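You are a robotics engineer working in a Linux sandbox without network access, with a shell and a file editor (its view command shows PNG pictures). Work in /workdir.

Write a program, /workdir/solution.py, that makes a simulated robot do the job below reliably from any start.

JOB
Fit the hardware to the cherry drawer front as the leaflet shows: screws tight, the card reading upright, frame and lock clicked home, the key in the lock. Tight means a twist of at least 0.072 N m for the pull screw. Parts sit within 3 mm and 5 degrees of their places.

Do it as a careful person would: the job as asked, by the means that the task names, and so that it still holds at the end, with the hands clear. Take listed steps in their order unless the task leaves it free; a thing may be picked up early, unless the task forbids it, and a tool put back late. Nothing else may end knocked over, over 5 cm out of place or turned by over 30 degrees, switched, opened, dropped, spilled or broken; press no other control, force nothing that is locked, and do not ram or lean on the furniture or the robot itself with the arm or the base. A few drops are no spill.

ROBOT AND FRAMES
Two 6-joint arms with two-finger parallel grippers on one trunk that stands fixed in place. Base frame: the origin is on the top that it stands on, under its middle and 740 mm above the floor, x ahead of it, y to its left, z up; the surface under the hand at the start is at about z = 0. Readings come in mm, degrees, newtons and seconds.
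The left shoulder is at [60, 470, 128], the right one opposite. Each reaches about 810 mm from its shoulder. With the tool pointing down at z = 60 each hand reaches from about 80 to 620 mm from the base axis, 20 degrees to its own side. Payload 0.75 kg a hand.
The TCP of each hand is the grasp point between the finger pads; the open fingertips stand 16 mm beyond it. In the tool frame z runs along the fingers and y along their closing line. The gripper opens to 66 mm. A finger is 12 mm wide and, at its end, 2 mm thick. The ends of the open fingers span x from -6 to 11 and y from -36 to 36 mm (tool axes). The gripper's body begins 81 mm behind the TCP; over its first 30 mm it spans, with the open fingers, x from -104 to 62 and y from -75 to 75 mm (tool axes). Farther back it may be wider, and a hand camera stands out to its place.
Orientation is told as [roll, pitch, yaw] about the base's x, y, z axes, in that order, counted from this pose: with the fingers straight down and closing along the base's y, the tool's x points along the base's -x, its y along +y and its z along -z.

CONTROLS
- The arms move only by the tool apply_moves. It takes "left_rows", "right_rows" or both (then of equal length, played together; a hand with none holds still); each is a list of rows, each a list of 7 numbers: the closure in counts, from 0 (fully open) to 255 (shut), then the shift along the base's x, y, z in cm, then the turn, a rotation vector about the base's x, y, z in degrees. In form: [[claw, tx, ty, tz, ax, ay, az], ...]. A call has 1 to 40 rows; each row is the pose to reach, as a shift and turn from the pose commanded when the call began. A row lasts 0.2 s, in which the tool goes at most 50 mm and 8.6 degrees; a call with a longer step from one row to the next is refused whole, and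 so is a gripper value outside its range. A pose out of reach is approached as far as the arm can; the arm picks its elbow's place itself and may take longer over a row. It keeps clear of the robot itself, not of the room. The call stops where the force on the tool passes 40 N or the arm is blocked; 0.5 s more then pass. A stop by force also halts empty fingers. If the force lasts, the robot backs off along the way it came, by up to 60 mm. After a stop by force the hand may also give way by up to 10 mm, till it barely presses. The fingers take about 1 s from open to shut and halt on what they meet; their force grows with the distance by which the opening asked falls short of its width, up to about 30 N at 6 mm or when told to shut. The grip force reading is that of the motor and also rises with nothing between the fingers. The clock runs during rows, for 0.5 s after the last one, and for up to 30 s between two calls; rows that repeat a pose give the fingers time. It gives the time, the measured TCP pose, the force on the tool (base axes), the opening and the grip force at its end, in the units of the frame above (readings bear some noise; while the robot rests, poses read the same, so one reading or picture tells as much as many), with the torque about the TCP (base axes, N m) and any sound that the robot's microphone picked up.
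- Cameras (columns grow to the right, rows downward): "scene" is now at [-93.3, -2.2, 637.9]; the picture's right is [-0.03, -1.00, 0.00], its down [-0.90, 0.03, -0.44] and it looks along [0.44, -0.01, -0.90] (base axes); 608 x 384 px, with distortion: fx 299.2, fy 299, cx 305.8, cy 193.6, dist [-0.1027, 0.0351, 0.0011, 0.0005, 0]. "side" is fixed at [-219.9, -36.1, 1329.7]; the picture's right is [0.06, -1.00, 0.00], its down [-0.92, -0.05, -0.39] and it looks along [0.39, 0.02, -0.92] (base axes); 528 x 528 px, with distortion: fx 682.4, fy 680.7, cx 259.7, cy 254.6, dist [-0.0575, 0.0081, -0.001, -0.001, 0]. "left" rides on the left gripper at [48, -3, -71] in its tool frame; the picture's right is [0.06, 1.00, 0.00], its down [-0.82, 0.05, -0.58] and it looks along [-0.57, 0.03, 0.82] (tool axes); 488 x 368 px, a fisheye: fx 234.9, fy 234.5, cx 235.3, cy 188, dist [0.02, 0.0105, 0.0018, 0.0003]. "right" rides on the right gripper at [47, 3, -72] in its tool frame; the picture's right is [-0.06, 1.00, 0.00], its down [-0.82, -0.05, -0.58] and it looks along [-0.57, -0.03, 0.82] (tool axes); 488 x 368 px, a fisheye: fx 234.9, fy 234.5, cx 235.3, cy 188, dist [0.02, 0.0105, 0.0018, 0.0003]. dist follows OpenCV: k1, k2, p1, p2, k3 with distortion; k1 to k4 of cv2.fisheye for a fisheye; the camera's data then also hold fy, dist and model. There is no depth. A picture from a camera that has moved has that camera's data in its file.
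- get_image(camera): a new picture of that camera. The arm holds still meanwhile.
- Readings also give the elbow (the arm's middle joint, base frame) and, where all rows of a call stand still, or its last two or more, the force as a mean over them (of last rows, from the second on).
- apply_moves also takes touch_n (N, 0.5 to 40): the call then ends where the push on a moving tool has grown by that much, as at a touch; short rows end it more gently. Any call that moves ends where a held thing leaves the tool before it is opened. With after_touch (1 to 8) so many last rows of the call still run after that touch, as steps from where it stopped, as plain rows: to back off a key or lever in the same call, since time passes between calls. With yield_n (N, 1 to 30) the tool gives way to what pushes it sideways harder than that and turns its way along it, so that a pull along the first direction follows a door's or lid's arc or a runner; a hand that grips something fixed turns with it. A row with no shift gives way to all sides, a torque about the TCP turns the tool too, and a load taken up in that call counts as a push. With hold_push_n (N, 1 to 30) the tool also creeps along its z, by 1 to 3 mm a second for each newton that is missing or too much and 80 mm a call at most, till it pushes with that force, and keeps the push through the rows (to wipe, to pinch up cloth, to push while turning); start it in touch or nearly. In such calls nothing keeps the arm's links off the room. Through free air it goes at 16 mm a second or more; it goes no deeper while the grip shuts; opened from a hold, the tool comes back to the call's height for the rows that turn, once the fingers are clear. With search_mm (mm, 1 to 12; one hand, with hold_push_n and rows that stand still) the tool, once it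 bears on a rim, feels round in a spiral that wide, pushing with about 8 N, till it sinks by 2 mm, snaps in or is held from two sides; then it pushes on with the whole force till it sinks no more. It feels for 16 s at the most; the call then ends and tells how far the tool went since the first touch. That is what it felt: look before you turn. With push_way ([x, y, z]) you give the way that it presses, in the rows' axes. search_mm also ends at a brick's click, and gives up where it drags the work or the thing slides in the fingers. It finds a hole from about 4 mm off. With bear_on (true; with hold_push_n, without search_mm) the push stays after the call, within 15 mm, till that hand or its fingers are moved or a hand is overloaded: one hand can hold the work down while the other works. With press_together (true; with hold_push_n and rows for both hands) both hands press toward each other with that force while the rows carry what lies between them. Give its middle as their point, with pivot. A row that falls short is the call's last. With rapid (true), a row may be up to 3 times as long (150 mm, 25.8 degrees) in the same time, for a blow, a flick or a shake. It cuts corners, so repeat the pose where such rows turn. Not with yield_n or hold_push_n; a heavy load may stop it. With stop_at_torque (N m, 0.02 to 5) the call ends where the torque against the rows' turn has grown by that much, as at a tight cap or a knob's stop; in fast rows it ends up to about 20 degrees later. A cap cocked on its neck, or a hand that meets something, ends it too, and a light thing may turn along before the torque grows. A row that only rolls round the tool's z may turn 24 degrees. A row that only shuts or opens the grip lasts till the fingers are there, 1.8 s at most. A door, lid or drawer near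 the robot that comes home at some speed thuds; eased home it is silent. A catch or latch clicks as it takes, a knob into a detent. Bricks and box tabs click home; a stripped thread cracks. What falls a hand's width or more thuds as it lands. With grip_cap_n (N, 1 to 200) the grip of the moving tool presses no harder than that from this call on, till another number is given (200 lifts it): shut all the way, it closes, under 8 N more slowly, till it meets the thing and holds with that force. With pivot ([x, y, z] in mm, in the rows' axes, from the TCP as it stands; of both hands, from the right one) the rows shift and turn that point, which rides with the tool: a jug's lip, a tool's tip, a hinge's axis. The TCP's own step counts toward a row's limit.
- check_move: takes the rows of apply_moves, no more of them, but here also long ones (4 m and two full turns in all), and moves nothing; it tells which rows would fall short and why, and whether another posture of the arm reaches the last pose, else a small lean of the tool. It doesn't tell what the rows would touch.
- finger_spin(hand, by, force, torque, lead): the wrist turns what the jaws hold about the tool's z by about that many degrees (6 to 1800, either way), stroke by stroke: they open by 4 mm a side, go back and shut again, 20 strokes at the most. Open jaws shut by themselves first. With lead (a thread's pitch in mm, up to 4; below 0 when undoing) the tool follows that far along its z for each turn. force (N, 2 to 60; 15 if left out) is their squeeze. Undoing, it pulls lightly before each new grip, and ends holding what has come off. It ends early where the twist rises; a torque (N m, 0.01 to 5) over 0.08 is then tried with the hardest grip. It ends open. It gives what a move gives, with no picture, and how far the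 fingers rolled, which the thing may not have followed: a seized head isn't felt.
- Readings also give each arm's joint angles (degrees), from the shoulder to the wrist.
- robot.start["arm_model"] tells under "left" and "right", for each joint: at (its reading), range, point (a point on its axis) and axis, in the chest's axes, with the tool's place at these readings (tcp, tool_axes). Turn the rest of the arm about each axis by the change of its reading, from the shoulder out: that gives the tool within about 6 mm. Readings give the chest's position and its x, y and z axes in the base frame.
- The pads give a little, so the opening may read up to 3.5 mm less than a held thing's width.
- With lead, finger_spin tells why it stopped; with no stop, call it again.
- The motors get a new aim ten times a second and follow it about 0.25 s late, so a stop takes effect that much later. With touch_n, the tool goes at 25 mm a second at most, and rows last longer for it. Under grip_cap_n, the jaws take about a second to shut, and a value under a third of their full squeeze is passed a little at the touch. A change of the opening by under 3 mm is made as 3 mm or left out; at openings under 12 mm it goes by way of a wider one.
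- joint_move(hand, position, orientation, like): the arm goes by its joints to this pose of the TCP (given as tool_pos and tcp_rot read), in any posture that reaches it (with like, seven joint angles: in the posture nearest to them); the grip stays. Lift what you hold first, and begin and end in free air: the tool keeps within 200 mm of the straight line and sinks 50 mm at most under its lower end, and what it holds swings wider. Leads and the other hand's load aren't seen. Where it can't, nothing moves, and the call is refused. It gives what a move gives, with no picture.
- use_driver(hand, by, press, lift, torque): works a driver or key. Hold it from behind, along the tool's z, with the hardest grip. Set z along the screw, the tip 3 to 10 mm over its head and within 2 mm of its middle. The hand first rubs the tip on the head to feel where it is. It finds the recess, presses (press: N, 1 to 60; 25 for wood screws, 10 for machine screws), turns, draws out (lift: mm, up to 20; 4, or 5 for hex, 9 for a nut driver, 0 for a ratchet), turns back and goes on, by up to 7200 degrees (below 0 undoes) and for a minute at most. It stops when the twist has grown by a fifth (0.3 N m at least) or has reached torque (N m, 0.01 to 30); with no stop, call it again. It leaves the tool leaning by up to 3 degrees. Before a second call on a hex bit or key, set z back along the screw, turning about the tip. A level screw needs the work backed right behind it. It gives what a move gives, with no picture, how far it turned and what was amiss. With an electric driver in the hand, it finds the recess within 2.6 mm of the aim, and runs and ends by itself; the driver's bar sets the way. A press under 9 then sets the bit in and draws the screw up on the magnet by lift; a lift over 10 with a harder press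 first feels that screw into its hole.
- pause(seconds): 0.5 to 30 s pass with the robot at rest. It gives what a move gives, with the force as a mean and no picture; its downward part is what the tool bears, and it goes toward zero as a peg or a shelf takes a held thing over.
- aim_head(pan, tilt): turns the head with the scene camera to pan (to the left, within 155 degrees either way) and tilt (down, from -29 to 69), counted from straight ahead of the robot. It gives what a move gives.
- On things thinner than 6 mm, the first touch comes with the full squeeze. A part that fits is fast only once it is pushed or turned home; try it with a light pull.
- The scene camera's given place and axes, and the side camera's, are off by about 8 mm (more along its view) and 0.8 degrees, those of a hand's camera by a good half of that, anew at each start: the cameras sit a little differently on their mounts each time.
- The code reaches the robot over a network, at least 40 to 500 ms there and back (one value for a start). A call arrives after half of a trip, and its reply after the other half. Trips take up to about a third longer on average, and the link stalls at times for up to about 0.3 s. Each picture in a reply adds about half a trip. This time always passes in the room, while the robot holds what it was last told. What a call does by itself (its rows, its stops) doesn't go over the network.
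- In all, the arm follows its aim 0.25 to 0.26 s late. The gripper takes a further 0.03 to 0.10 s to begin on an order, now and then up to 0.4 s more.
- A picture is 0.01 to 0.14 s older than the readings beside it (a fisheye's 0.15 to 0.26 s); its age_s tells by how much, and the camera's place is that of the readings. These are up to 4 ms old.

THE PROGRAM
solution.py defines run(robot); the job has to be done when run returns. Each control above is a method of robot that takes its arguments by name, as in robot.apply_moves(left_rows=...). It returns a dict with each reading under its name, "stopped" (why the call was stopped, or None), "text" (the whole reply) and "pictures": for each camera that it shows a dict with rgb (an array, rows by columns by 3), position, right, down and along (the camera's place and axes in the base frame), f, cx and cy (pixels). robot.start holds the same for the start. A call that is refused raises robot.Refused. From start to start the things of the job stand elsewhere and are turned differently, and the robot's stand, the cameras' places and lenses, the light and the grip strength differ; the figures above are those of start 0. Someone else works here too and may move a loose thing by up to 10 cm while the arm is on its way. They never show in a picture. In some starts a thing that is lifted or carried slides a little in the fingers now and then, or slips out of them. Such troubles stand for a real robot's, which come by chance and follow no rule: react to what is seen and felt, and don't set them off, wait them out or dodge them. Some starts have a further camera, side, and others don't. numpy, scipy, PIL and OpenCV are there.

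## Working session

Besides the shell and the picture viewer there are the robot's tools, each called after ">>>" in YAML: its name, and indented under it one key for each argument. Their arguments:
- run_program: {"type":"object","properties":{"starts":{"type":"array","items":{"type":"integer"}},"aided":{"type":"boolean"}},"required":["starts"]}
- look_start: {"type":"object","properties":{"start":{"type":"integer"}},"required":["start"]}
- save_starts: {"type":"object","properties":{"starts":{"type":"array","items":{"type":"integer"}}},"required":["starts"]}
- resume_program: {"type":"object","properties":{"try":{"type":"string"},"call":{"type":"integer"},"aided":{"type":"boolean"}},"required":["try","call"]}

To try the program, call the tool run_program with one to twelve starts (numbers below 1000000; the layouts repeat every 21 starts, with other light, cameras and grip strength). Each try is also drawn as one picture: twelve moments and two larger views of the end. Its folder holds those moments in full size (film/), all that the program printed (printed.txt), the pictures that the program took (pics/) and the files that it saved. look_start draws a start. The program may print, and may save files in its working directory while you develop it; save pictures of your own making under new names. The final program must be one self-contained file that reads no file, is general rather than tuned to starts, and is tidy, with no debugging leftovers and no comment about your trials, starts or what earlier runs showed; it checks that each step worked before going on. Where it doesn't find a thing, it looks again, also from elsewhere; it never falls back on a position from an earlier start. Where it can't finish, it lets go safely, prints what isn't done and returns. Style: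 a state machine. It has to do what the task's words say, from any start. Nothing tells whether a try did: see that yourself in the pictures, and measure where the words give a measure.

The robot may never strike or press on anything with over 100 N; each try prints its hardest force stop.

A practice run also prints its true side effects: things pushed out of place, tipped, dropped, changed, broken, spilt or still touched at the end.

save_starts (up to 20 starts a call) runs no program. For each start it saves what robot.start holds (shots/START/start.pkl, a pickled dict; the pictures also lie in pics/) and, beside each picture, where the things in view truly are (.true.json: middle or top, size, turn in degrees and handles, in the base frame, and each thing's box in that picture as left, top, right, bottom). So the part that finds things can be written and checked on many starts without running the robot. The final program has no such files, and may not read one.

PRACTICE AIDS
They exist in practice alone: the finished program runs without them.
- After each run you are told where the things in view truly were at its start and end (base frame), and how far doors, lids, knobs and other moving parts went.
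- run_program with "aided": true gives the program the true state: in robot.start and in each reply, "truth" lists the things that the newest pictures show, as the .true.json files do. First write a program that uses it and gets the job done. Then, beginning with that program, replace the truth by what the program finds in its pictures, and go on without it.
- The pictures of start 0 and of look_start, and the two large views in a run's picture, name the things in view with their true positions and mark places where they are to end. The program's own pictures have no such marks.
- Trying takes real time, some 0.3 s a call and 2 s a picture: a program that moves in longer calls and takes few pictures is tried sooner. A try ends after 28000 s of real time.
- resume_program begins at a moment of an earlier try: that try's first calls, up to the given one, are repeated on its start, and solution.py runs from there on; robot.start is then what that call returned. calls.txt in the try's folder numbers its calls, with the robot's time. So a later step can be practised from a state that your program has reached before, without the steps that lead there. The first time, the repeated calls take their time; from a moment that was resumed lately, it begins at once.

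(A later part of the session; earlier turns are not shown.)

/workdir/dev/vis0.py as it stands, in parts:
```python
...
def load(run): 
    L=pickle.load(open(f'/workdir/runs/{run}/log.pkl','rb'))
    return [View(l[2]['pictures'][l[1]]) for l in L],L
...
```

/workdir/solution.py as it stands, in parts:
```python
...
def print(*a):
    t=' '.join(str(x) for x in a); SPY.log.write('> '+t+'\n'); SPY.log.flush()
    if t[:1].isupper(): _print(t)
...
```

```bash
cd /workdir && cat src/50_arm.py src/60_turn.py
```

```text
# ---------------------------------------------------------------- arms

JOINTS = [0, 1, 3, 4, 5, 6]                     # the readings' third joint is fixed
STIFFNESS = np.array([1.9, 2.6, 4.3, .6, 1.6, .3])      # N m for each degree by which a joint trails its aim
PLAY = np.array([.18, .95, .44, .17, .25, .14])          # degrees by which friction lets it trail
PLAY_OUT = np.array([0, .002, .0003, 0, 0, 0])          # how that grows for each mm of reach beyond 400
DROOP = np.array([0, -.003, 0, 0, 0, 0])                # degrees that the arm's own weight takes, for each mm
TRUST = np.array([.15, .4, .3, .3, .16, .3])             # weight of a torque reading against the aim as commanded
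SHIFTS = box(*[spaced(.8, .1)] * 3)
WRIST = (0, 0, -200)                                    # the wrist's centre in tool axes


class Trouble(Exception):
    """A step did not work."""


class Arm:
    """One arm: its kinematics, its newest readings and its moves."""

    def __init__(self, robot, side):
        model, chest = robot.start['arm_model'][side], np.array(robot.start['chest position'])
        self.robot, self.side, self.claw, self.sounds = robot, side, 0, ''
        self.zero = np.array(model['at'])[JOINTS]
        self.points = np.array(model['point'])[JOINTS] + chest
        self.axes = np.array(model['axis'])[JOINTS]
        self.axes /= norm(self.axes, axis=1)[:, None]
        u, _, vt = np.linalg.svd(np.array(model['tool_axes']).T)
        self.tool = pose(u @ vt, model['tcp'] + chest)
        self.shoulder = self.points[0, :2]
        self.point = np.zeros(3)    # the point that is steered, in tool axes
        self.load = 0.              # newtons that the hand carries
        self.read(robot.start)
        self.eye = inv(self.T) @ View(robot.start['pictures'][side]).T      # the camera in tool axes

    def read(self, reply):
        roll, pitch, yaw = reply[self.side + '_tcp_rot']
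        R = rotation((0, 0, yaw)) @ rotation((0, pitch, 0)) @ rotation((roll, 0, 0)) @ DOWN
        self.T = pose(R, reply[self.side + '_tool_pos'])
        self.q = self.solve(self.T, np.array(reply[self.side + '_joint angles'])[JOINTS])
        self.width = reply[self.side + '_grip_width']
        self.reply = reply
        force = reply.get(self.side + '_mean force', reply[self.side + '_contact_force'])
        self.aim = self.q + self.droop(self.T) - self.give(self.q, WRIST, force, reply[self.side + '_moment'])

    def forward(self, q):
        """The tool's pose at these joint angles, and its change for a degree of each."""
        T, axes, points = np.eye(4), [], []
        for axis, point, angle in zip(self.axes, self.points, q - self.zero):
            axes.append(T[:3, :3] @ axis)
            points.append(apply(T, point))
            R = rotation(axis * angle)
            T = T @ pose(R, point - R @ point)
        T = T @ self.tool
        return T, np.vstack([np.radians(np.cross(axes, T[:3, 3] - points)).T, np.transpose(axes)])

    def rates(self, q, point):
        """How a point of the tool shifts, and how the tool turns, for a degree of each joint."""
        T, J = self.forward(q)
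        return J[:3] + np.radians(np.cross(J[3:].T, T[:3, :3] @ point)).T, J[3:]

    def give(self, q, point, force, moment=(0, 0, 0)):
        """By how many degrees the joints give under a force at a point of the tool."""
        shifts, turns = self.rates(q, point)
        return (np.degrees(shifts.T @ force) / 1000 + turns.T @ moment) / STIFFNESS

    def solve(self, goal, q):
        for _ in range(15):
            T, J = self.forward(q)
            error = np.r_[goal[:3, 3] - T[:3, 3], rotvec(goal[:3, :3] @ T[:3, :3].T)]
            if norm(error) < .01:
                break
            step = np.linalg.solve(J.T @ J + 1e-4 * np.eye(6), J.T @ error)
            q = q + step / max(1, abs(step).max() / 20)
        return q

    def reach(self, T):
        return norm(apply(T, WRIST)[:2] - self.shoulder)

    def bearing(self, T):
        x, y = apply(T, WRIST)[:2] - self.shoulder
        return math.degrees(math.atan2(y, x))

    def spare(self, T):
        """How much farther out the hand could go at this height."""
        return math.sqrt(max(606 ** 2 - (apply(T, WRIST)[2] - 128) ** 2, 0)) - self.reach(T)

    def spin(self, T):
        """The last joint's angle for a hand that points down at T."""
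        return wrap(heading(T) - self.bearing(T))

    def stretch(self, A, B, step):
        """Poses from A to B, slow at both ends, turning the way that the last joint can."""
        turn = wrap(heading(B) - heading(A))
        turn += 360 * round((self.spin(B) - self.spin(A) - turn) / 360)
        level = pose(rotation((0, 0, -turn)) @ B[:3, :3], B[:3, 3])
        count = int(1.5 * max(norm(B[:3, 3] - A[:3, 3]) / step, abs(turn) / 7.5,
                              norm(rotvec(level[:3, :3] @ A[:3, :3].T)) / 5)) + 2
        poses = []
        for f in np.arange(1, count + 1) / count:
            f = f * f * (3 - 2 * f)
            T = blend(A, level, f)
            poses.append(pose(rotation((0, 0, turn * f)) @ T[:3, :3], T[:3, 3]))
        return poses

    def droop(self, T):
        return DROOP * self.reach(T)

    def band(self, q, T):
        """The middle and half the width of the range in which aims, counted from q, leave the joints at rest."""
        sag = self.give(q, WRIST, (0, 0, -self.load - .5))
        return self.droop(T) - sag, PLAY + PLAY_OUT * (self.reach(T) - 400) + abs(sag) / 5

    def aims(self, poses):
        """What to command so that the tool follows these poses: each joint is led by its friction's
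        share, and eased back at the end so that it stays put."""
        q, lead, aims = self.q, np.zeros(6), []
        for T in poses:
            ahead = self.solve(T, q)
            middle, half = self.band(ahead, T)
            q, lead = ahead, np.clip(lead + 8 * (ahead - q), -.8 * half, .8 * half)
            aims.append(self.forward(q + middle + lead)[0])
        return aims + [aims[-1], self.forward(q + middle)[0]]

    def go(self, *goals, step=36):
        poses = [self.T]
        for goal in goals:
            poses += self.stretch(poses[-1], goal, step)
        self.send(self.aims(poses[1:]))

    def send(self, aims):
        if play({self: aims}):
            raise Trouble(f'the {self.side} arm was stopped: {self.reply["stopped"]}')

    def nudge(self, move, free=False):
        """Move the working point straight by a few mm. Rows that turn are followed coarsely, so these only
        shift: each is the shift that, by the joints' play, brings the point nearest to its way.
        In free air, the outcome also tells where the aims lie."""
        middle, half = self.band(self.q, self.T)
        rates, way = self.rates(self.q, self.point)[0], inv(self.forward(self.q)[1])[:, :3]
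        start, aim, turned = self.q, self.aim - middle - self.q, np.zeros(6)

        def eased():
            return np.linalg.lstsq(way / half[:, None], (turned - aim) / half, rcond=None)[0]

        count = int(norm(move) / 3) + 1
        rows = [eased()]
        for f in np.r_[[.3 / norm(move)] if norm(move) > 1.5 else [], np.arange(1, count + 1) / count]:
            row = rows[-1]
            for size in (10, 1):
                tries = row + SHIFTS * size
                strain = aim + tries @ way.T - turned
                turns = strain - np.clip(strain, -.9 * half, .9 * half)
                cost = (np.square((turned + turns) @ rates.T - f * np.asarray(move)).sum(1)
                        + 4 * np.square(turns[:, 1]) + .006 * np.square(strain / half).sum(1))
                row = tries[cost.argmin()]
            turned = turned + turns[cost.argmin()]
            rows.append(row)
        rows = rows[1:] + [rows[-1]] * 2 + [eased()] * 2
        expected = self.aim + way @ rows[-1]
        self.send([shift(*row) @ self.forward(self.aim)[0] for row in rows])
        if free:
            expected += .25 * (self.q - start - turned)
        self.aim = expected + TRUST * (self.aim - expected)

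    def push(self, force, depth=0., rows=5, hold=2):
        """Press the working point straight down with this force, and follow it by up to this depth."""
        goal = shift(z=-depth) @ self.T
        q = self.solve(goal, self.q)
        middle, half = self.band(q, goal)
        strain = self.give(q, self.point, (0, 0, -force))
        aim = q + middle + strain + np.clip(4 * (strain + q - self.q), -half, half) * (force > 0)
        self.send([self.forward(self.aim + (aim - self.aim) * min(1, (i + 1) / rows))[0] for i in range(rows + hold)])

    def miss(self, goal):
        """How far the working point has to go for the hand to stand at this pose."""
        return apply(goal, self.point) - apply(self.T, self.point)

    def correct(self, goal, within, height):
        """Nudge away those parts of the miss (outward, sideways, up) that are too large. True if there were any."""
        axes = rotation((0, 0, self.bearing(self.T)))
        error = self.miss(goal) @ axes
        error *= abs(error) > (within, within, height)
        if error.any():
            self.nudge(axes @ error, free=True)
        return error.any()

    def settle(self, goal, within=.6, height=1., tries=5, lean=.9):
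        """Correct the hand's pose till its readings are near the goal."""
        for _ in range(tries):
            if norm(self.miss(goal)) > 9 or norm(rotvec(goal[:3, :3] @ self.T[:3, :3].T)) > lean:
                self.go(goal, step=12)
            elif not self.correct(goal, within, height):
                break

    def aim_claw(self, width):
        """Set the opening for the moves to come."""
        self.claw = int(np.clip(round((66 - width) / .259), 0, 255))

    def grip(self, width, **options):
        self.aim_claw(width)
        play({self: [self.forward(self.aim)[0]] * 2}, **options)

    def look(self, hide=True):
        """A picture from the hand's camera, with the fingers left out."""
        view = View(self.robot.get_image(camera=self.side)['pictures'][self.side])
        view.T = self.T @ self.eye
        for body in finger_bodies(self.width) if hide else ():
            view.hide(self.T, body, 4)
        return view

    def calibrate(self):
        """Find how the camera really sits on the hand, from the fingers at two openings."""
        pairs = []
        for width in (66, 42):
            self.grip(width)
            view = self.look(hide=False)
            view.T = self.eye
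            pairs.append((view, finger_edges(self.width)))
        T = search(pairs, np.eye(4), spaced(20, 2), spaced(16, 2), spaced(24, 3), blur=3)
        T, match = fit(pairs, T, (10, 10, 10, .4, .4, .4), (8, 5, 3, 2, 1.5))
        if match < .6:
            raise Trouble(f'the {self.side} camera does not show the fingers clearly')
        self.eye = inv(T) @ self.eye

    def vantage(self, point, yaw, height):
        """A hand pose, this high over a point, from which the camera sees it clear of the fingers."""
        T = hand_down(*point[:2], point[2] + height, yaw) @ shift((height + 71) * .3 - 48)
        T[:2, 3] -= (T[:2, 3] - self.shoulder) / self.reach(T) * max(0, 30 - self.spare(T))
        return T


def play(aims, **options):
    """Send lists of poses, counted from each arm's present aim, as rows. Returns why it was stopped."""
    last = {arm: arm.forward(arm.aim)[0] for arm in aims}
    length = max(len(poses) for poses in aims.values())
    for start in range(0, length, 40):
        rows = {}
        for arm, poses in aims.items():
            part = (poses + [poses[-1]] * length)[start:min(start + 40, length)]
            A, last[arm] = last[arm], part[-1]
            rows[arm.side + '_rows'] = [[arm.claw, *((T[:3, 3] - A[:3, 3]) / 10).tolist(),
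                                         *rotvec(T[:3, :3] @ A[:3, :3].T).tolist()] for T in part]
        reply = arm.robot.apply_moves(**rows, **options)
        for arm in aims:
            arm.read(reply)
        if reply['stopped']:
            return reply['stopped']
    return None


# ---------------------------------------------------------------- planning the front's turn

# Footprints (x, y, width, depth) of what stands round the front.
FOOTPRINTS = {'board': (0, 0, 190, 240), 'screws': (0, 0, 50, 80), 'card': (0, 0, 80, 60), 'driver': (42, 0, 190, 70)}
TRUNK_RADIUS = 62
PUSH_POINTS = {'left': (-110, 78), 'right': (95, -78)}      # where the fingers push, in the front's frame


def on_front(states, point):
    """Where a point of the front lies for front states (..., [x, y, yaw])."""
    c, s = np.cos(np.radians(states[..., 2])), np.sin(np.radians(states[..., 2]))
    return states[..., :2] + np.stack([c * point[0] - s * point[1], s * point[0] + c * point[1]], -1)


def overreach(states, left, right):
    """How far the worst of the front's working points lies beyond easy reach of the arm that serves it."""
    needs = ((left, (LOCK_X, CARD_ROW), 555), (left, (0, PULL_ROW), 550), (right, (0, CARD_ROW), 560),
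             (right, (SCREW_X, PULL_ROW), 500), (right, (-SCREW_X, PULL_ROW), 500))
    return np.max([norm(on_front(states, p) - arm.shoulder, axis=-1) - limit for arm, p, limit in needs], 0)


def plan_turn(places, left, right):
    """The best way to swing the front's lock end forward between two fingers that push its long sides.
    While it turns they can also shift it sideways. Returns its states [x, y, yaw] along the way."""
    start = np.array([*places['front'][:2, 3], heading(places['front'])])
    rim = [apply(places[name], rectangle(x, y, 0, w, h, (w // 14, h // 14), ANY)[:, :3])
           for name, (x, y, w, h) in FOOTPRINTS.items() if name in places]
    rim = np.vstack(rim + [circle(0, 0, 0, TRUNK_RADIUS, 16, ANY)[:, :3]])[:, :2]
    drifts = np.repeat(box(*[spaced(100, 25)] * 3), 6, axis=1)
    best = (np.inf, None)
    for goal in np.arange(max(start[2] + 6, -24), max(start[2] + 7, 13), 6):
        yaws = np.linspace(start[2], goal, 19)
        sideways = np.radians((yaws[1:] + yaws[:-1]) / 2)
        steps = drifts[..., None] * np.c_[-np.sin(sideways), np.cos(sideways)] * np.radians(yaws[1] - yaws[0])
        centres = start[:2] + np.cumsum(np.concatenate([0 * steps[:, :1], steps], 1), 1)
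        states = np.concatenate([centres, np.broadcast_to(yaws[:, None], (len(centres), 19, 1))], -1)
        away = rim - centres[:, :, None]
        c, s = np.cos(np.radians(yaws))[:, None], np.sin(np.radians(yaws))[:, None]
        gap = np.maximum(abs(c * away[..., 0] + s * away[..., 1]) - 170, abs(c * away[..., 1] - s * away[..., 0]) - 72)
        hands = {arm: on_front(states, PUSH_POINTS[arm.side]) for arm in (left, right)}
        cost = (overreach(states[:, -1], left, right) + .5 * np.maximum(14 - gap.min(-1), 0).sum(-1)
                + .02 * abs(drifts).mean(-1)
                + sum(np.maximum(norm(p - arm.shoulder, axis=-1) - 570, 0).max(-1) for arm, p in hands.items())
                + np.maximum(115 - norm(hands[right] - places['driver'][:2, 3], axis=-1), 0).max(-1))
        if cost.min() < best[0]:
            best = (cost.min(), states[cost.argmin()])
    return best[1]
```

```bash
cd /workdir && cat src/70_job.py dev/wrap.py build.py dev/lg.py dev/show.py dev/lib.py
```

```text
# ---------------------------------------------------------------- the job

ROUGH = (20, 20, 12, 3, 3, 4)       # how far off a thing's pose may be at a hand's first look
NEAR = (4, 4, 3, .6, .6, 1)         # and after the hand has come closer
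GRIPPER = np.array([(-104, -75, -230), (66, 75, -50)])      # corners of the gripper's body in tool axes
CARRY = 75                          # things are carried with their lowest point this high


class Job:
    """The state machine. Each state is a method that returns the name of the next one."""

    def __init__(self, robot):
        self.robot = robot
        self.left, self.right = Arm(robot, 'left'), Arm(robot, 'right')
        self.places = {}        # newest pose of each thing on the table
        self.fitted = {}        # parts that are on the front, with their poses there
        self.name = None        # the part that is being fitted
        self.grasped = None     # its pose in tool axes as the fingers closed
        self.held = None        # and at the newest look

    @property
    def part(self):
        return PARTS[self.name]

    @property
    def arm(self):
        """The arm on the side where the present part is kept."""
        return self.left if self.part.stand == 'board' else self.right

    # ---- getting about

    def clearance(self, T):
        """The gap between the gripper's body at T and the two screwdrivers in their stand."""
        if 'driver' not in self.places:
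            return np.inf
        local = apply(inv(T) @ self.places['driver'], UPRIGHTS[:, :3])
        return (norm(local - np.clip(local, *GRIPPER), axis=1) - UPRIGHTS[:, 3]).min()

    def travel(self, arm, goal):
        """Take a hand to a pose, by a detour if the straight way leads near the screwdrivers."""
        start = arm.T
        need = min(25, self.clearance(start), self.clearance(goal)) - 2

        def cost(stops):
            poses = [T for A, B in zip([start] + stops, stops) for T in arm.stretch(A, B, 60)]
            return (sum(norm(B[:3, 3] - A[:3, 3]) for A, B in zip([start] + stops, stops))
                    + 100 * max(need - min(map(self.clearance, poses)), 0)
                    + 20 * max(max(max(10 - arm.spare(T), 150 - arm.reach(T), 0) for T in poses[:-1]), 0))

        routes = [[goal]]
        if cost([goal]) > norm(goal[:3, 3] - start[:3, 3]) + 1:
            for x, y, z in box(spaced(140, 70), spaced(140, 70), (0,)).tolist() + [(0, 0, 170)]:
                routes += [[shift(x, y, z) @ start, goal], [shift(x, y, z) @ goal, goal]]
        arm.go(*min(routes, key=cost), step=45)

    def park(self, *arms):
        """Raise these hands and swing them aside, out of the head camera's view."""
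        for arm in arms:
            side = np.sign(arm.shoulder[1])
            home = hand_down(240, 470 * side, 285, 0)
            if norm(arm.T[:3, 3] - home[:3, 3]) > 30:
                up = shift(z=max(110 - arm.T[2, 3], 0)) @ arm.T
                high = hand_down(min(up[0, 3], 250), side * max(side * up[1, 3], 130), 270, heading(arm.T))
                arm.go(up, high, home, step=48)

    # ---- looking

    def survey(self, *names):
        """Find these things with the head camera."""
        self.park(self.right, self.left)
        missing = list(names)
        for pan, tilt in ((0, 60), (-25, 55), (25, 55)):
            self.robot.aim_head(pan=pan, tilt=tilt)
            view = View(self.robot.get_image(camera='scene')['pictures']['scene'])
            maps = colour_maps(view, mat_tint(view))
            for name in list(missing):
                _, T = spot(view, maps, LOOKS[name])
                x, y = T[:2, 3]
                score, T = spot(view, maps, LOOKS[name], (x - 220, x + 220, y - 220, y + 220), 2.5,
                                heading(T) + spaced(4, 1))
                if score > .4:
                    self.places[name] = T
                    missing.remove(name)
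            if not missing:
                return
        raise Trouble('could not find: ' + ', '.join(missing))

    def locate(self, arm, name, model, wide=False, view=None):
        """Measure a thing's pose with a hand's camera, starting from where it was last seen."""
        pairs, T = [(view or arm.look(), model)], self.places[name]
        if wide:
            T = search([(pairs[0][0], model[::2])], T, spaced(45, 3), spaced(45, 3), yaws=spaced(6, 2))
            T, match = fit(pairs, T, ROUGH, (10, 7, 5, 3, 2, 1.5))
        else:
            T = search([(pairs[0][0], model[::2])], T, spaced(9, 1.5), spaced(9, 1.5), blur=2)
            T, match = fit(pairs, T, NEAR)
        if match < .5:
            raise Trouble(f'the {name} is not where it was')
        self.places[name] = T
        return T

    def front_model(self):
        """The front's edges, with those of the fitted parts that the next one goes into."""
        shown = {'near screw': 'pull', 'far screw': 'pull', 'lock': 'ring', 'key': 'lock'}.get(self.name)
        model = front_edges(self.fitted)
        return np.vstack([model, moved(self.fitted[shown], SEATS[shown])]) if shown else model

    def target(self):
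        """Where the present part belongs, in the base frame."""
        under = {'near screw': 'pull', 'far screw': 'pull', 'key': 'lock'}.get(self.name)
        offset = self.fitted[under] @ inv(PARTS[under].home) if under else np.eye(4)
        return self.places['front'] @ offset @ self.part.home

    def feel(self, view):
        """Measure how the part sits in the hand, and leave it out of the picture for further fits."""
        T, match = fit([(view, self.part.edges)], self.arm.T @ self.grasped, (1, 1.5, .15, .7, .7, 2))
        view.hide(T, self.part.body)
        self.held = inv(self.arm.T) @ T
        self.arm.point = apply(self.held, (0, 0, self.part.body[:, 2].min()))
        d = inv(self.grasped) @ self.held
        print('held', d[:3, 3], rotvec(d[:3, :3]), round(match, 2))

    def sight(self, wide=False):
        """Look at the held part and the front. Returns the part's shift and turn from its place."""
        view = self.arm.look()
        self.feel(view)
        self.locate(self.arm, 'front', self.front_model(), wide, view)
        off = inv(self.target()) @ self.arm.T @ self.held
        print('   off', off[:3, 3], rotvec(off[:3, :3]))
        return np.r_[off[:3, 3], rotvec(off[:3, :3])]

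    def inspect(self):
        """Look at the part where it lies on the front. Returns its shift and turn from its place."""
        part, view = self.part, self.arm.look()
        clear = view.hidden.copy()
        view.hide(self.target(), part.body, 6)
        front = self.locate(self.arm, 'front', self.front_model(), view=view)
        view.hidden = clear
        T = search([(view, part.edges)], self.target(), spaced(8, 1), spaced(8, 1), blur=1.5)
        T, match = fit([(view, part.edges)], T, (2, 2, 2, 1, 1, 2))
        self.lying = inv(front) @ T
        off = inv(self.target()) @ T
        print('   lies', off[:3, 3], rotvec(off[:3, :3]))
        return np.r_[off[:3, 3], rotvec(off[:3, :3])]

    # ---- states

    def prepare(self):
        self.park(self.right, self.left)
        for arm in (self.left, self.right):
            arm.calibrate()
        return 'turn_front'

    def turn_front(self):
        """Swing the front round on the mat till both arms reach the places that they serve."""
        self.survey(*LOOKS)
        surveyed, fronts = dict(self.places), {}
        for arm, yaw in ((self.left, 0), (self.right, 180)):
            x, y = PUSH_POINTS[arm.side]
            self.places['front'] = surveyed['front']
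            arm.claw = 0
            arm.go(hand_down(240, np.sign(y) * 230, 240, yaw),
                   arm.vantage(apply(surveyed['front'], (x * .8, y * .3, TOP)), yaw, 140), step=48)
            fronts[arm] = self.locate(arm, 'front', front_edges(), wide=True)
            arm.claw = 255
            beside = hand_down(*apply(fronts[arm], (x, y + np.sign(y) * 16, 7 + TIP)), yaw)
            arm.go(shift(z=45) @ beside)
            arm.settle(shift(z=45) @ beside, 2, 2)
            arm.go(beside, step=20)
        middle = np.mean([T[:3, 3] for T in fronts.values()], 0)
        correction = shift(*(middle - surveyed['front'][:3, 3])[:2])
        self.places = {name: correction @ T for name, T in surveyed.items()}
        states = plan_turn(self.places, self.left, self.right)
        aims = {}
        for arm, front in fronts.items():
            x, y = PUSH_POINTS[arm.side]
            path = [hand_down(*p + (front[:3, 3] - middle)[:2], arm.T[2, 3], heading(arm.T))
                    for p in on_front(states, (x, y - np.sign(y) * 4))]
            aims[arm] = arm.aims([blend(A, B, f) for A, B in zip([arm.T] + path, path) for f in (.5, 1)])
        if play(aims):
            raise Trouble('the front did not slide')
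        self.places['front'] = planar(*states[-1])
        backs = {arm: 12 * np.sign(PUSH_POINTS[arm.side][1]) * self.places['front'][:3, 1] for arm in fronts}
        play({arm: arm.aims([shift(*back[:2], z) @ arm.T for z in (0, 5, 20, 45, 70, 85)]) for arm, back in backs.items()})
        self.park(self.right)
        return 'choose'

    def choose(self):
        """Go on with the leaflet's next step."""
        for self.name in PARTS:
            if self.name not in self.fitted:
                other = self.right if self.arm is self.left else self.left
                if abs(other.T[1, 3]) < 300:
                    self.park(other)
                return 'take'
        return 'done'

    def pick_grasp(self, T):
        """The best of the part's grasps, if it stands at T, for the screwdrivers and the arm's joints."""
        arm, spins = self.arm, range(0, 360, 15) if self.part.stand == 'screws' else (0,)
        poses = [(T @ planar(0, 0, spin), G, cost) for G, cost in self.part.grasps for spin in spins]

        def cost(choice):
            H = choice[0] @ choice[1]
            gap = min(self.clearance(H), self.clearance(shift(z=50) @ H))
            eye = norm(apply(H, (66, 0, -50))[:2] - arm.shoulder)
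            return (choice[2] + 3 * max(18 - gap, 0) - .05 * min(gap, 60) + max(abs(arm.spin(H)) - 130, 0)
                    + abs(arm.spin(H)) / 100 + max(130 - eye, 0) + max(150 - arm.reach(H), 0))

        turned, G, _ = min(poses, key=cost)
        print('grasp gap', self.clearance(turned @ G), 'spin', arm.spin(turned @ G), G[:3, 3])
        return inv(T) @ turned, G

    def take(self):
        """Pick the part off its stand."""
        arm, part = self.arm, self.part
        model = stand_edges(part.stand, self.fitted)
        arm.point = np.zeros(3)
        arm.aim_claw(part.width + 18)
        spin, G = self.pick_grasp(self.places[part.stand] @ part.rest)
        for height in (80, 40, 14):
            goal = shift(z=height) @ self.places[part.stand] @ part.rest @ spin @ G
            if height == 80:
                self.travel(arm, goal)
            else:
                arm.go(goal, step=25)
            view = arm.look()
            stand = self.locate(arm, part.stand, model, height == 80, view)
        T = stand @ part.rest @ spin
        if self.name != 'key':
            T, match = fit([(view, part.edges)], T, (2, 2, .2, .1, .1, 1))
        arm.settle(shift(z=4) @ T @ G, 1, 1.5)
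        arm.settle(T @ G, .8, .5, 7)
        view = arm.look()
        T = self.locate(arm, part.stand, model, view=view) @ part.rest @ spin
        if self.name != 'key':
            T, match = fit([(view, part.edges)], T, (2, 2, .2, .1, .1, 1))
        d = inv(T @ G) @ arm.T
        print('grasp', d[:3, 3], rotvec(d[:3, :3]))
        self.grasped = inv(arm.T) @ T
        self.grasped[1, 3] = 0
        arm.grip(0, grip_cap_n=CARD_GRIP if self.name == 'card' else 200)
        print('width', arm.width, arm.reply[arm.side + '_grasp_force'])
        self.feel(arm.look())
        for rise in (6, 12):
            arm.nudge(T[:3, 2] * rise)
        arm.go(shift(z=CARRY - apply(arm.T, arm.point)[2]) @ arm.T)
        self.feel(arm.look())
        return 'carry'

    def over_home(self, height):
        """The hand's pose that has the held part this high over its place."""
        return self.target() @ shift(z=height) @ inv(self.held)

    def carry(self):
        self.travel(self.arm, self.over_home(CARRY - TOP + self.part.entry))
        self.sight(wide=True)
        self.arm.go(self.over_home(self.part.entry + 14), step=25)
        self.sight()
        return 'seat'

    def align(self, height, within=.3):
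        """Bring the held part this high over its place, looking after every correction."""
        arm = self.arm
        for _ in range(8):
            arm.settle(self.over_home(height), .8 * within, .8, 3, lean=2)
            off = self.sight()
            tip = (inv(self.target()) @ arm.T @ [*arm.point, 1])[:2]
            if abs(off[5]) > self.part.turn or norm(off[3:5]) > 1.5:
                arm.go(self.over_home(height + 4), step=12)
                self.sight()
            elif abs(tip).max() < within and abs(off[2] - height) < 1.2:
                return

    def seat(self):
        arm, part = self.arm, self.part
        for attempt in range(4):
            self.align(part.entry + 1.5 - min(0, apply(inv(self.held), (0, 0, TIP))[2] if part.entry < 3 else 0))
            arm.nudge(arm.miss(self.over_home(part.entry - 2.5)))
            off = self.sight()
            if off[2] < part.entry - 1.2 or part.entry < 3:
                break
            arm.nudge((0, 0, off[2] - part.entry + 2.5 + 2))
            self.sight()
        else:
            raise Trouble('did not go in')
        for height in np.r_[np.arange(part.entry - 6, 0, -4), 0] if part.entry > 3 else ():
            arm.nudge(arm.miss(self.over_home(height)))
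            if self.sight()[2] > height + 2:
                break
        arm.grip(part.width + 8, grip_cap_n=200)
        arm.point = np.zeros(3)
        arm.nudge((0, 0, 10))
        arm.go(shift(z=20) @ arm.T)
        self.inspect()
        return 'press' if self.name in ('lock', 'frame') else 'check'

    def press(self):
        arm, part = self.arm, self.part
        arm.aim_claw({'lock': 9, 'frame': 38}[self.name])
        arm.point = np.array([0, 0, TIP])
        top = lambda z: self.places['front'] @ self.lying @ grasp(0, part.body[:, 2].max() + z)
        arm.go(top(10))
        self.inspect()
        arm.settle(top(2), .4)
        for force in (8, 16, 24):
            arm.push(force, 4 if force == 8 else 1)
            print('pushed', force, arm.reply['text'][-60:].split(chr(10))[-1], arm.miss(top(0)))
        arm.push(0, -3)
        arm.go(shift(z=30) @ arm.T)
        self.inspect()
        return 'check'

    def check(self):
        self.fitted[self.name] = self.lying
        self.arm.go(shift(z=CARRY + TIP - self.arm.T[2, 3]) @ self.arm.T)
        return 'choose'

    def run(self, state='prepare'):
        while state != 'done':
            state = self.step(state)

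    def step(self, state):
        return getattr(self, state)()


def run(robot):
    Job(robot).run()


# ================= dev wrapper (never in the final program)
import pickle,glob,os,traceback,time
np.set_printoptions(precision=2,suppress=True,linewidth=160)
class Spy:
    def __init__(s,r): s.r=r; s.start=r.start; s.Refused=r.Refused; s.n=0; s.t=r.start.get('time_s',0); s.truth={}; s.log=open('log.txt','w'); s.rep=open('replies.pkl','wb'); s.last=[]
    def __getattr__(s,k):
        f=getattr(s.r,k)
        def g(**kw):
            o=f(**kw); s.n+=1; s.t=o.get('time_s',s.t)
            s.last=o.get('truth') or []
            pickle.dump((s.n,k,kw,{a:b for a,b in o.items() if a not in('pictures','text')}),s.rep); s.rep.flush()
            for t in o.get('truth') or []:
                if isinstance(t,dict): s.truth[t['name']]=t
            extra=[l for l in o.get('text','').split('\n') if not l.startswith(('time_s','left_','right_','chest','head pan','left joints','right joints','taken','truth'))]
            hs=[h for h in('left','right') if h+'_rows' in kw or kw.get('hand')==h]
            s.log.write(f"{s.n} {s.t} {k} {[(a,b) for a,b in kw.items() if 'rows' not in a]} "+' '.join(f"{h[0]} {o.get(h+'_tool_pos')} {o.get(h+'_tcp_rot')} F{o.get(h+'_contact_force')} w{o.get(h+'_grip_width')} g{o.get(h+'_grasp_force')}" for h in hs)+f" {o.get('stopped') or ''} {extra if extra else ''}\n"); s.log.flush()
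            return o
        return g
SPY=None; NF=[0]
_print=print
def print(*a):
    t=' '.join(str(x) for x in a); SPY.log.write('> '+t+'\n'); SPY.log.flush()
    if t[:1].isupper(): _print(t)
_fit=fit
def fit(pairs,T,spread,*a,**k):
    T2,m=_fit(pairs,T,spread,*a,**k); NF[0]+=1; v,M=pairs[-1]
    who=sys._getframe(1).f_code.co_name
    SPY.log.write(f"   fit{NF[0]} {who} match {m:.2f} d {(inv(T)@T2)[:3,3]} {rotvec((inv(T)@T2)[:3,:3])} at {T2[:3,3]} yaw {heading(T2):.2f} tilt {np.degrees(T2[:2,2])}\n")
    pickle.dump((who,[(dict(v.__dict__,image=v.image.astype(np.uint8)),M) for v,M in pairs],T,spread,T2,m),open(f'fit{NF[0]:03d}.pkl','wb'))
    return T2,m
import sys
def _state(j):
    return {k:({a:b for a,b in v.__dict__.items() if a!='robot'} if isinstance(v,Arm) else v) for k,v in j.__dict__.items() if k!='robot'}
_step=Job.step
def _st(j,state):
    SPY.log.write(f'=== {state} {getattr(j,"name",None)} after call {SPY.n} t={SPY.t}\n'); pickle.dump((state,SPY.t,SPY.n,_state(j)),open(f'state_{SPY.n:04d}.pkl','wb'))
    if state in STOP or f'{state}:{getattr(j,"name",0)}' in STOP: return 'done'
    return _step(j,state)
Job.step=_st
def run(robot):
    try: _run(robot)
    except Exception as e: SPY.log.write('EXC '+traceback.format_exc()); _print('EXC',repr(e)[:200]); SPY.log.close()
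def _run(robot):
    global SPY
    SPY=Spy(robot); t=robot.start.get('time_s',0); t0=time.time()
    if RESUME and t>0:
        state,_,n,d=pickle.loads(RESUME); SPY.n=n
        j=Job.__new__(Job); j.robot=SPY
        for k,v in d.items():
            if k in('left','right'):
                a=Arm.__new__(Arm); a.point=np.zeros(3); a.load=0.; a.__dict__.update(v); a.robot=SPY; v=a
            setattr(j,k,v)
        for a in(j.left,j.right): a.read(SPY.pause(seconds=.5))
        exec(PATCH)
        j.run(FIRST or state)
    else:
        j=Job(SPY); exec(PATCH); j.run()
    SPY.log.write('real %.0f s\n'%(time.time()-t0)); SPY.log.close()
"""build.py [final] | [stop=a,b] [resume=runs/x/state_NNNN.pkl] [first=state] [extra=file] [patch=code]"""
import sys,glob
a=dict((x.split('=',1)+[''])[:2] for x in sys.argv[1:])
s=''.join(open(f).read() for f in sorted(glob.glob('/workdir/src/*.py')))
if 'final' not in a:
    if 'extra' in a: s+='\n'+open(a['extra']).read()
    s+='\nSTOP=%r; FIRST=%r; PATCH=%r; RESUME=%r\n'%(a.get('stop','').split(','),a.get('first'),a.get('patch',''),open(a['resume'],'rb').read() if 'resume' in a else None)+open('/workdir/dev/wrap.py').read()
open('/workdir/solution.py','w').write(s); compile(s,'solution.py','exec')
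"""lg.py run [start=N] [part=name] [from=call] [to=call] [all=1|2] : compact log"""
import sys,glob,re
a=dict(x.split('=') for x in sys.argv[2:])
for d in sorted(glob.glob(f"/workdir/runs/{int(sys.argv[1]):03d}_start{a.get('start','*')}")):
  n=0; part=''; out=[]; print('#####',d[-12:])
  for l in open(d+'/log.txt'):
    m=re.match(r'(\d+) ',l)
    if m: n=int(m[1])
    if l.startswith('==='): part=l
    if not int(a.get('from',0))<=n<=int(a.get('to',1e9)) or not re.search(a.get('part',''),part): continue
    l=l.rstrip()
    if 'get_image' in l: continue
    if l.startswith('   fit'):
        w=l.split()
        if a.get('all')=='2': print(re.sub(r' +',' ',l))
        else: print(f' {w[0][3:]}:{w[3].lstrip("0")}',end='')
        continue
    if m and 'all' not in a and not re.search(r"g-?[\d.]+ +\S",l) and re.search('apply_moves|aim_head|pause',l): continue
    if l.startswith('> held') and 'all' not in a and 'held' not in a: continue
    if l.startswith('  ') and 'tb' not in a: continue
    l=re.sub(r'(\.\d)\d+',r'\1',l) if l[0]=='>' else l
    print(re.sub(r' +',' ',l.replace('apply_moves','mv').replace(', ',' ').replace('after call ','@'))[:int(a.get('w',260))])
"""show.py run n n n ... [sc=1] [cols=3] [crop=x,y,w,h] [raw=1] [g=gamma]"""
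from lib import *
a=dict(x.split('=') for x in sys.argv[1:] if '=' in x); ns=[x for x in sys.argv[1:] if '=' not in x]; sc=float(a.get('sc',1)); ims=[]; lab=[]
for n in ns[1:]:
    r,n=n.split(':') if ':' in n else (ns[0],n)
    pairs,T,sp,T2,m=loadfit(r,int(n)); v,M=pairs[-1]; im=draw(v,T2,None if 'raw' in a else M,sc,float(a.get('g',1)),'raw' not in a)
    if 'crop' in a: x,y,w,h=map(float,a['crop'].split(',')); im=crop(im,(x,y),w,h,sc)
    ims.append(im); lab.append('%s:%s %.2f'%(r,n,m))
mont(ims,int(a.get('cols',3)),labels=lab)
import sys,pickle,time,glob,os; sys.path.insert(0,'/workdir/dev')
from mont import mont
exec(''.join(open(f).read() for f in sorted(glob.glob('/workdir/src/*.py'))))
np.set_printoptions(precision=2,suppress=True,linewidth=170)
def rundir(r): r=(str(r)+'.*').split('.'); return sorted(glob.glob(f'/workdir/runs/{int(r[0]):03d}_start{r[1]}'))[0]
def loadfit(r,n):
    who,ps,T,spread,T2,m=pickle.load(open(f'{rundir(r)}/fit{n:03d}.pkl','rb')); pairs=[]
    for d,M in ps:
        v=View.__new__(View); v.__dict__.update(d); v.image=v.image.astype(np.float32); pairs.append((v,M))
    return pairs,T,spread,T2,m
def draw(v,T,M,sc=1.5,gamma=1,mask=True):
    im=(255*(v.image/255)**gamma).astype(np.uint8)
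    im=cv2.resize(im,None,fx=sc,fy=sc,interpolation=cv2.INTER_CUBIC)
    if mask:
        c,_=cv2.findContours(cv2.resize(v.hidden,None,fx=sc,fy=sc,interpolation=0),cv2.RETR_LIST,cv2.CHAIN_APPROX_NONE); cv2.drawContours(im,c,-1,(0,200,255),1)
    if M is not None:
        P,uv,n,ok=find_edges(v,T,M,1.5)
        if len(P):
            p=v.pixels(T,P); ok=ok&(abs(((p-uv)*n).sum(1))<.9)
            for q,o in zip((p+.5)*sc-.5,ok): cv2.circle(im,(int(round(q[0])),int(round(q[1]))),1,(0,255,0) if o else (255,0,255),-1)
    return im
def crop(im,c,w,h,sc):
    x,y=int(c[0]*sc),int(c[1]*sc); w=int(w*sc);h=int(h*sc)
    return np.pad(im,((h,h),(w,w),(0,0)))[y+h//2:y+h//2+h,x+w//2:x+w//2+w]
from scipy.optimize import least_squares
def dims(views,make,p0,sd=1.5,spread=(3,3,3,1,1,1),verbose=True):
    """views: [(view,T)], make(p,i)->edge model; joint fit of named dims and poses"""
    names=list(p0); p=np.array([p0[k] for k in names],float); n=len(p); x=np.r_[p,np.zeros(6*len(views))]
    D=lambda x:dict(zip(names,x[:n]))
    for reach in(4,3,2,1.5,1.5):
        obs=[]
        for i,(v,T) in enumerate(views):
            M=make(D(x),i); Ti=nudged(T,x[n+6*i:n+6*i+6]); P,uv,nr,ok=find_edges(v,Ti,M,reach)
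            idx=np.array([np.argmin(norm(M[:,:3]-q,axis=1)) for q in P[ok]],int); obs.append((idx,uv[ok],nr[ok]))
        def res(x):
            r=[((v.pixels(nudged(T,x[n+6*i:n+6*i+6]),make(D(x),i)[idx,:3])-uv)*nr).sum(1) for i,((v,T),(idx,uv,nr)) in enumerate(zip(views,obs))]
            return np.r_[np.concatenate(r),.3*(x[:n]-p)/sd,.3*x[n:]/np.tile(spread,len(views))]
        s=least_squares(res,x,loss='cauchy',f_scale=.4); x=s.x
    e=np.sqrt(np.diag(inv(s.jac.T@s.jac)))*.3
    if verbose: print({k:'%.2f±%.2f'%(a,b) for k,a,b in zip(names,x,e)},'med',np.median(abs(s.fun)).round(2))
    return D(x),[nudged(T,x[n+6*i:n+6*i+6]) for i,(v,T) in enumerate(views)]

def replies(r,start='*'):
    f=open(glob.glob(f'/workdir/runs/{int(r):03d}_start{start}')[0]+'/replies.pkl','rb'); out=[]
    while True:
        try: out.append(pickle.load(f))
        except EOFError: return out
```

View /workdir/start0/pics/000_scene.png

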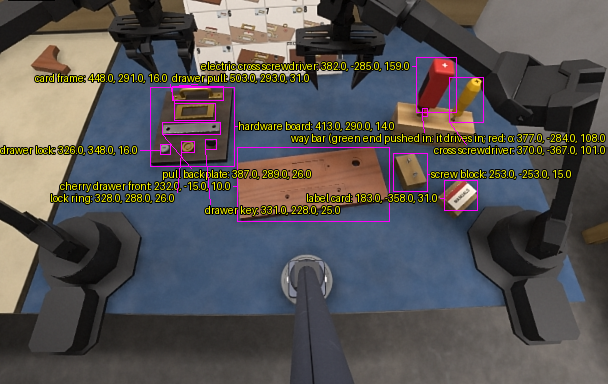

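```bash
cd /workdir && cat /tmp/d.py; ls runs/034_start0 | head -30; ls runs/048_start0 | grep -v fit; grep -n "_peek" -A40 runs/034_start0/*.py 2>/dev/null | grep -v RESUME | cut -c1-220 | head -70
```

```text
def _tipview(self,name,model,wide=False):
    arm=self.right; v=arm.look(hide=False); D,m=fit([(v,DRIVER_FACE)],arm.T@self.grasped,(2,2,.3,1,1,2))
    self.held=inv(arm.T)@D; arm.point=self.held[:3,3]
    for b in finger_bodies(arm.width): v.hide(arm.T,b,4)
    v.hide(D,DRIVER_BODY,0); v.hide(D,box((-5,5),(-32,0),(96,108)),1)
    B=self.locate(arm,name,model,wide,v); o=inv(B)@D
    print('tip',arm.point,'off',o[:3,3],np.degrees(o[:2,2]))
    return B
def _over(self,T,p,yaw): return T@planar(p[0],p[1],yaw,p[2])@inv(self.held)
def tr(self):
    self.robot.get_image(camera='scene')
    print([(t['centre'],t.get('tilt'),t.get('yaw')) for t in SPY.last if t['name'] in('pull screw',)],[(t['pivot'],t['now']) for t in SPY.last if 'shaft' in t['name']])
Job.tipview=_tipview; Job.over=_over
calls.txt
film
film.png
fit001.pkl
fit002.pkl
fit003.pkl
fit004.pkl
fit005.pkl
fit006.pkl
fit007.pkl
log.txt
pics
printed.txt
solution.py
state_0091.pkl
state_0108.pkl
calls.txt
film
film.png
log.txt
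pics
printed.txt
replies.pkl
solution.py
state_0000.pkl
state_0010.pkl
state_0027.pkl
state_0042.pkl
state_0046.pkl
state_0061.pkl
state_0062.pkl
state_0079.pkl
state_0083.pkl
state_0108.pkl
state_0109.pkl
state_0110.pkl
state_0128.pkl
state_0132.pkl
state_0152.pkl
state_0153.pkl
state_0168.pkl
state_0172.pkl
state_0197.pkl
state_0198.pkl
state_0223.pkl
state_0227.pkl
state_0266.pkl
state_0267.pkl
state_0269.pkl
state_0288.pkl
897:def _peek(self):
898-    arm=self.right; arm.claw=0
899-    self.left.go(shift(z=70)@self.left.T); self.park(self.left)
900-    S=self.places['driver']
901-    arm.go(arm.vantage(apply(S,(10,0,226)),heading(S)+90,65),step=48)
902-    v=arm.look(); S=self.locate(arm,'driver',np.vstack([STAND,moved(DRIVER_REST,DRIVER_CAP)]),wide=True,view=v)
903-    D=S@DRIVER_REST
904-    for z in (85,40):
905-        arm.go(D@shift(z=z)@DRIVER_GRASP); arm.settle(D@shift(z=z)@DRIVER_GRASP,1.5,2)
906-        v=arm.look(); D=search([(v,DRIVER_CAP)],D,spaced(6,1),spaced(6,1),yaws=spaced(12,2),blur=1.5)
907-        D,m=fit([(v,DRIVER_CAP)],D,(3,3,1,.3,.3,2))
908-    arm.go(D@DRIVER_GRASP); arm.settle(D@DRIVER_GRASP,1,2)
909-    arm.grip(0)
910-    v=arm.look(hide=False); D2,m=fit([(v,DRIVER_FACE)],D@shift(z=164),(2,2,1,1,1,2)) if 0 else fit([(v,DRIVER_FACE)],D,(2,2,1,1,1,2))
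911-    v.hide(D,DRIVER_BODY); S=self.locate(arm,'driver',STAND,view=v)
912-    print('tip',(inv(arm.T)@D)[:3,3],(inv(arm.T)@D2)[:3,3],(inv(arm.T)@S@DRIVER_REST)[:3,3])
913-    self.held=inv(arm.T)@D2
914-    arm.go(shift(z=80)@arm.T,step=20)
915-    return 'peek2'
916-def _tipview(self,name,model,wide=False):
917-    arm=self.right; v=arm.look(hide=False); D,m=fit([(v,DRIVER_FACE)],arm.T@self.held,(2,2,1,1,1,2))
918-    print('tip',(inv(arm.T)@D)[:3,3])
919-    for b in finger_bodies(arm.width): v.hide(arm.T,b,4)
920-    v.hide(D,DRIVER_BODY); v.hide(D,box((-5,5),(-32,0),(96,108)))
921-    return self.locate(arm,name,model,wide,v)
922-def _over(self,T,p,yaw): return T@planar(p[0],p[1],yaw,p[2])@inv(self.held)
923-def _say(arm,r):
924-    arm.read(r); print(r['text'][-900:] if 0 else [l for l in r['text'].split('\n') if not l.startswith(('left','right_','chest','head','truth'))]); print({k:v for k,v in r.items() if not k.startswith(('left','right'
925-    print([(t['name'],t['centre'],t.get('tilt')) for t in r.get('truth') or [] if 'screw' in t['name']])
926:def _peek2(self):
927-    arm=self.right; B=self.places['screws']
928-    arm.go(self.over(B,(-45,20,88),-90),step=30)
929-    B=self.tipview('screws',SCREW_BLOCK,True)
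930-    B=self.tipview('screws',SCREW_BLOCK)
931-    for z in (62,50):
932-        arm.go(self.over(B,(0,20,z),-90),step=20); arm.settle(self.over(B,(0,20,z),-90),.7,1.5)
933-        B=self.tipview('screws',SCREW_BLOCK)
934-        print('off',(inv(B)@arm.T@self.held)[:3,3])
935-    _say(arm,self.robot.use_driver(hand='right',by=90,press=5,lift=3))
936-    B=self.tipview('screws',SCREW_BLOCK)
937-    print('off',(inv(B)@arm.T@self.held)[:3,3])
938-    print([(t['name'],t['centre'],t.get('tilt')) for t in SPY.truth.values() if 'screw' in t['name']])
939-    return 'done'
940:Job.peek=_peek; Job.peek2=_peek2; Job.tipview=_tipview; Job.over=_over
941-
943-
944-
945-# ================= dev wrapper (never in the final program)
946-import pickle,glob,os,traceback,time
947-np.set_printoptions(precision=2,suppress=True,linewidth=160)
948-class Spy:
949-    def __init__(s,r): s.r=r; s.start=r.start; s.Refused=r.Refused; s.n=0; s.t=r.start.get('time_s',0); s.truth={}; s.log=open('log.txt','w'); s.pic=None
950-    def __getattr__(s,k):
951-        f=getattr(s.r,k)
952-        def g(**kw):
953-            o=f(**kw); s.n+=1; s.t=o.get('time_s',s.t)
954-            for t in o.get('truth') or []:
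955-                if isinstance(t,dict): s.truth[t['name']]=t
956-            extra=[l for l in o.get('text','').split('\n') if not l.startswith(('time_s','left_','right_','chest','head pan','left joints','right joints','taken','truth'))]
957-            hs=[h for h in('left','right') if h+'_rows' in kw or kw.get('hand')==h]
958-            s.log.write(f"{s.n} {s.t} {k} {[(a,b) for a,b in kw.items() if 'rows' not in a]} "+' '.join(f"{h[0]} {o.get(h+'_tool_pos')} {o.get(h+'_tcp_rot')} F{o.get(h+'_contact_force')} w{o.get(h+'_grip_width')} g{o
959-            return o
960-        return g
961-SPY=None; NF=[0]
962-_print=print
963-def print(*a):
964-    t=' '.join(str(x) for x in a); SPY.log.write('> '+t+'\n'); SPY.log.flush()
965-    if t[:1].isupper(): _print(t)
966-_fit=fit
967-def fit(pairs,T,spread,*a,**k):
```

```bash
cd /workdir && python3 dev/lg.py 48 start=0 part=screw w=200; cat start0/pics/000_scene.true.json 2>/dev/null | head -c 3000; ls start0/pics shots/0/pics
```

```text
##### s/048_start0
=== take near screw @110 t=181.0
> grasp gap 57.1 spin 20.2 [-2.7 0. 31.7]
 55:.79 56:.72 57:.85 58:.87 59:.86 60:.87> grasp [0.0 0.7 0.3] [ 0.1 0.1 -0.0]
> width 7.8 30.0
 61:.86 62:.93=== carry near screw @128 t=206.2
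 63:.64 64:.74> off [-0.4 -0.7 69.6] [ 0.5 -1.1 2.8]
 65:.60 66:.60> off [-1.8 0.0 27.2] [0.2 0.2 0.0]
=== seat near screw @132 t=212.7
 67:.60 68:.68> off [-0.8 -1.2 11.1] [ 0.7 -0.1 -0.7]
 69:.87 70:.69> off [-0.3 0.1 11.2] [ 0.9 -0.3 -0.6]
 71:.73 72:.70> off [ 0.0 0.1 11.2] [ 1.0 -0.2 -0.6]
 73:.73 74:.68> off [1.4 0.9 8.5] [ 1.3 -0.1 -0.1]
 75:.87 76:.67> off [1.1 0.9 5.3] [ 1.5 -0.2 -0.0]
 77:.69 78:.59> off [-0.0 0.6 1.2] [ 1.3 -0.2 -0.1]
 79:.69 80:.68> lies [-2.5 0.1 -1.6 ] [-0.2 -0. 0. ]
=== check near screw @152 t=236.3
=== choose near screw @153 t=237.8
=== take far screw @153 t=237.8
> grasp gap 16.5 spin 28.4 [-2.7 0. 31.7]
 81:.87 82:.84 83:.80 84:.74 85:.83 86:.63> grasp [-0.0 0.0 0.1] [ 0.4 -0.2 -0.1]
> width 7.8 30.1
 87:.73 88:.93=== carry far screw @168 t=257.6
 89:.79 90:.76> off [-7.6 1.6 65.6] [ 1.6 0.6 -0.7]
 91:.87 92:.73> off [ 2.8 -1.2 25.3] [-0.4 -0.3 0.0]
=== seat far screw @172 t=265.8
 93:.86 94:.72> off [ 0.1 -0.7 11.5 ] [-0.2 0.3 0.5]
 95:.71 96:.70> off [-0.3 0.0 12.1] [-0.2 0.1 0.6]
 97:.80 98:.72> off [-0.1 -0.3 12.2] [-0.3 0.2 0.6]
 99:.65 100:.68> off [-0.0 0.1 11.5] [-0.4 0.1 0.7]
 101:.80 102:.77> off [0.3 0.5 6.8] [-0.5 0.3 0.5]
 103:.86 104:.75> off [0.4 0.6 3.5] [-0.7 0.4 0.4]
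 105:.73 106:.73> off [ 0.6 0.8 -1.7] [-1.1 0.5 0.5]
 107:.69 108:.76> lies [-2.9 0.2 -1.2] [-0.0 -0.0 0. ]
=== check far screw @197 t=295.9
=== choose far screw @198 t=297.4
shots/0/pics:
000_left.json
000_left.png
000_left.true.json
000_right.json
000_right.png
000_right.true.json
000_scene.json
000_scene.png
000_scene.true.json
000_side.json
000_side.png
000_side.true.json

start0/pics:
000_left.json
000_left.png
000_right.json
000_right.png
000_scene.json
000_scene.png
000_side.json
000_side.png
```

```bash
cd /workdir && python3 -c "
import json
for t in json.load(open('shots/0/pics/000_scene.true.json')): print({k:v for k,v in t.items() if k!='box'})
" | cut -c1-420; sed -n 195,200p runs/048_start0/calls.txt | cut -c1-150; cat runs/047_start0/solution.py | grep -v RESUME | sed -n '/^def _tipview/,/dev wrapper/p' | cut -c1-200
```

```text
195 294.5 s apply_moves
196 295.9 s apply_moves
197 295.9 s get_image
198 297.4 s apply_moves
199 301.0 s apply_moves
200 301.1 s get_image
def _tipview(self,name,model,wide=False):
    arm=self.right; v=arm.look(hide=False); D,m=fit([(v,DRIVER_FACE)],arm.T@self.grasped,(2,2,.3,1,1,2))
    self.held=inv(arm.T)@D; arm.point=self.held[:3,3]
    for b in finger_bodies(arm.width): v.hide(arm.T,b,4)
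    v.hide(D,DRIVER_BODY,0); v.hide(D,box((-5,5),(-32,0),(96,108)),1)
    B=self.locate(arm,name,model,wide,v); o=inv(B)@D
    print('tip',arm.point,'off',o[:3,3],np.degrees(o[:2,2]))
    return B
def _over(self,T,p,yaw): return T@planar(p[0],p[1],yaw,p[2])@inv(self.held)
def tr(self):
    self.robot.get_image(camera='scene')
    print([(t['centre'],t.get('tilt'),t.get('yaw')) for t in SPY.last if t['name'] in('pull screw',)],[(t['pivot'],t['now']) for t in SPY.last if 'shaft' in t['name']])
Job.tipview=_tipview; Job.over=_over
def tr(self):
    self.robot.get_image(camera='scene')
    print('truth',self.right.miss(self.G),[(t['centre'],t.get('tilt'),t.get('yaw')) for t in SPY.last if t['name'] in('pull screw',)],[(t['pivot'],t['now']) for t in SPY.last if 'shaft' in t['name']])
def _peek2(self):
    arm=self.right; B=self.places['screws']; self.grasped=self.held; arm.load=3.4
    arm.go(self.over(B,(45,20,88),-90),step=30)
    B=self.tipview('screws',SCREW_BLOCK,True)
    for y in (20,):
        arm.go(self.over(B,(0,y,52),-90),step=20)
        for z in (46,44.5):
            B=self.tipview('screws',SCREW_BLOCK)
            for i in range(7):
                if not arm.correct(self.over(B,(0,y,z),-90),.3,.8): break
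        self.G=self.over(B,(0,y,43),-90)
        tr(self)
        arm.read(self.robot.use_driver(hand='right',by=360,press=8,lift=20)); print(arm.reply['text'][:200]); tr(self)
        self.tipview('screws',SCREW_BLOCK)
    return 'done'
Job.peek2=_peek2



# ================= dev wrapper (never in the final program)Traceback (most recent call last):
  File "<string>", line 3, in <module>
    for t in json.load(open('shots/0/pics/000_scene.true.json')): print({k:v for k,v in t.items() if k!='box'})
                                                                                        ^^^^^^^
AttributeError: 'str' object has no attribute 'items'
```

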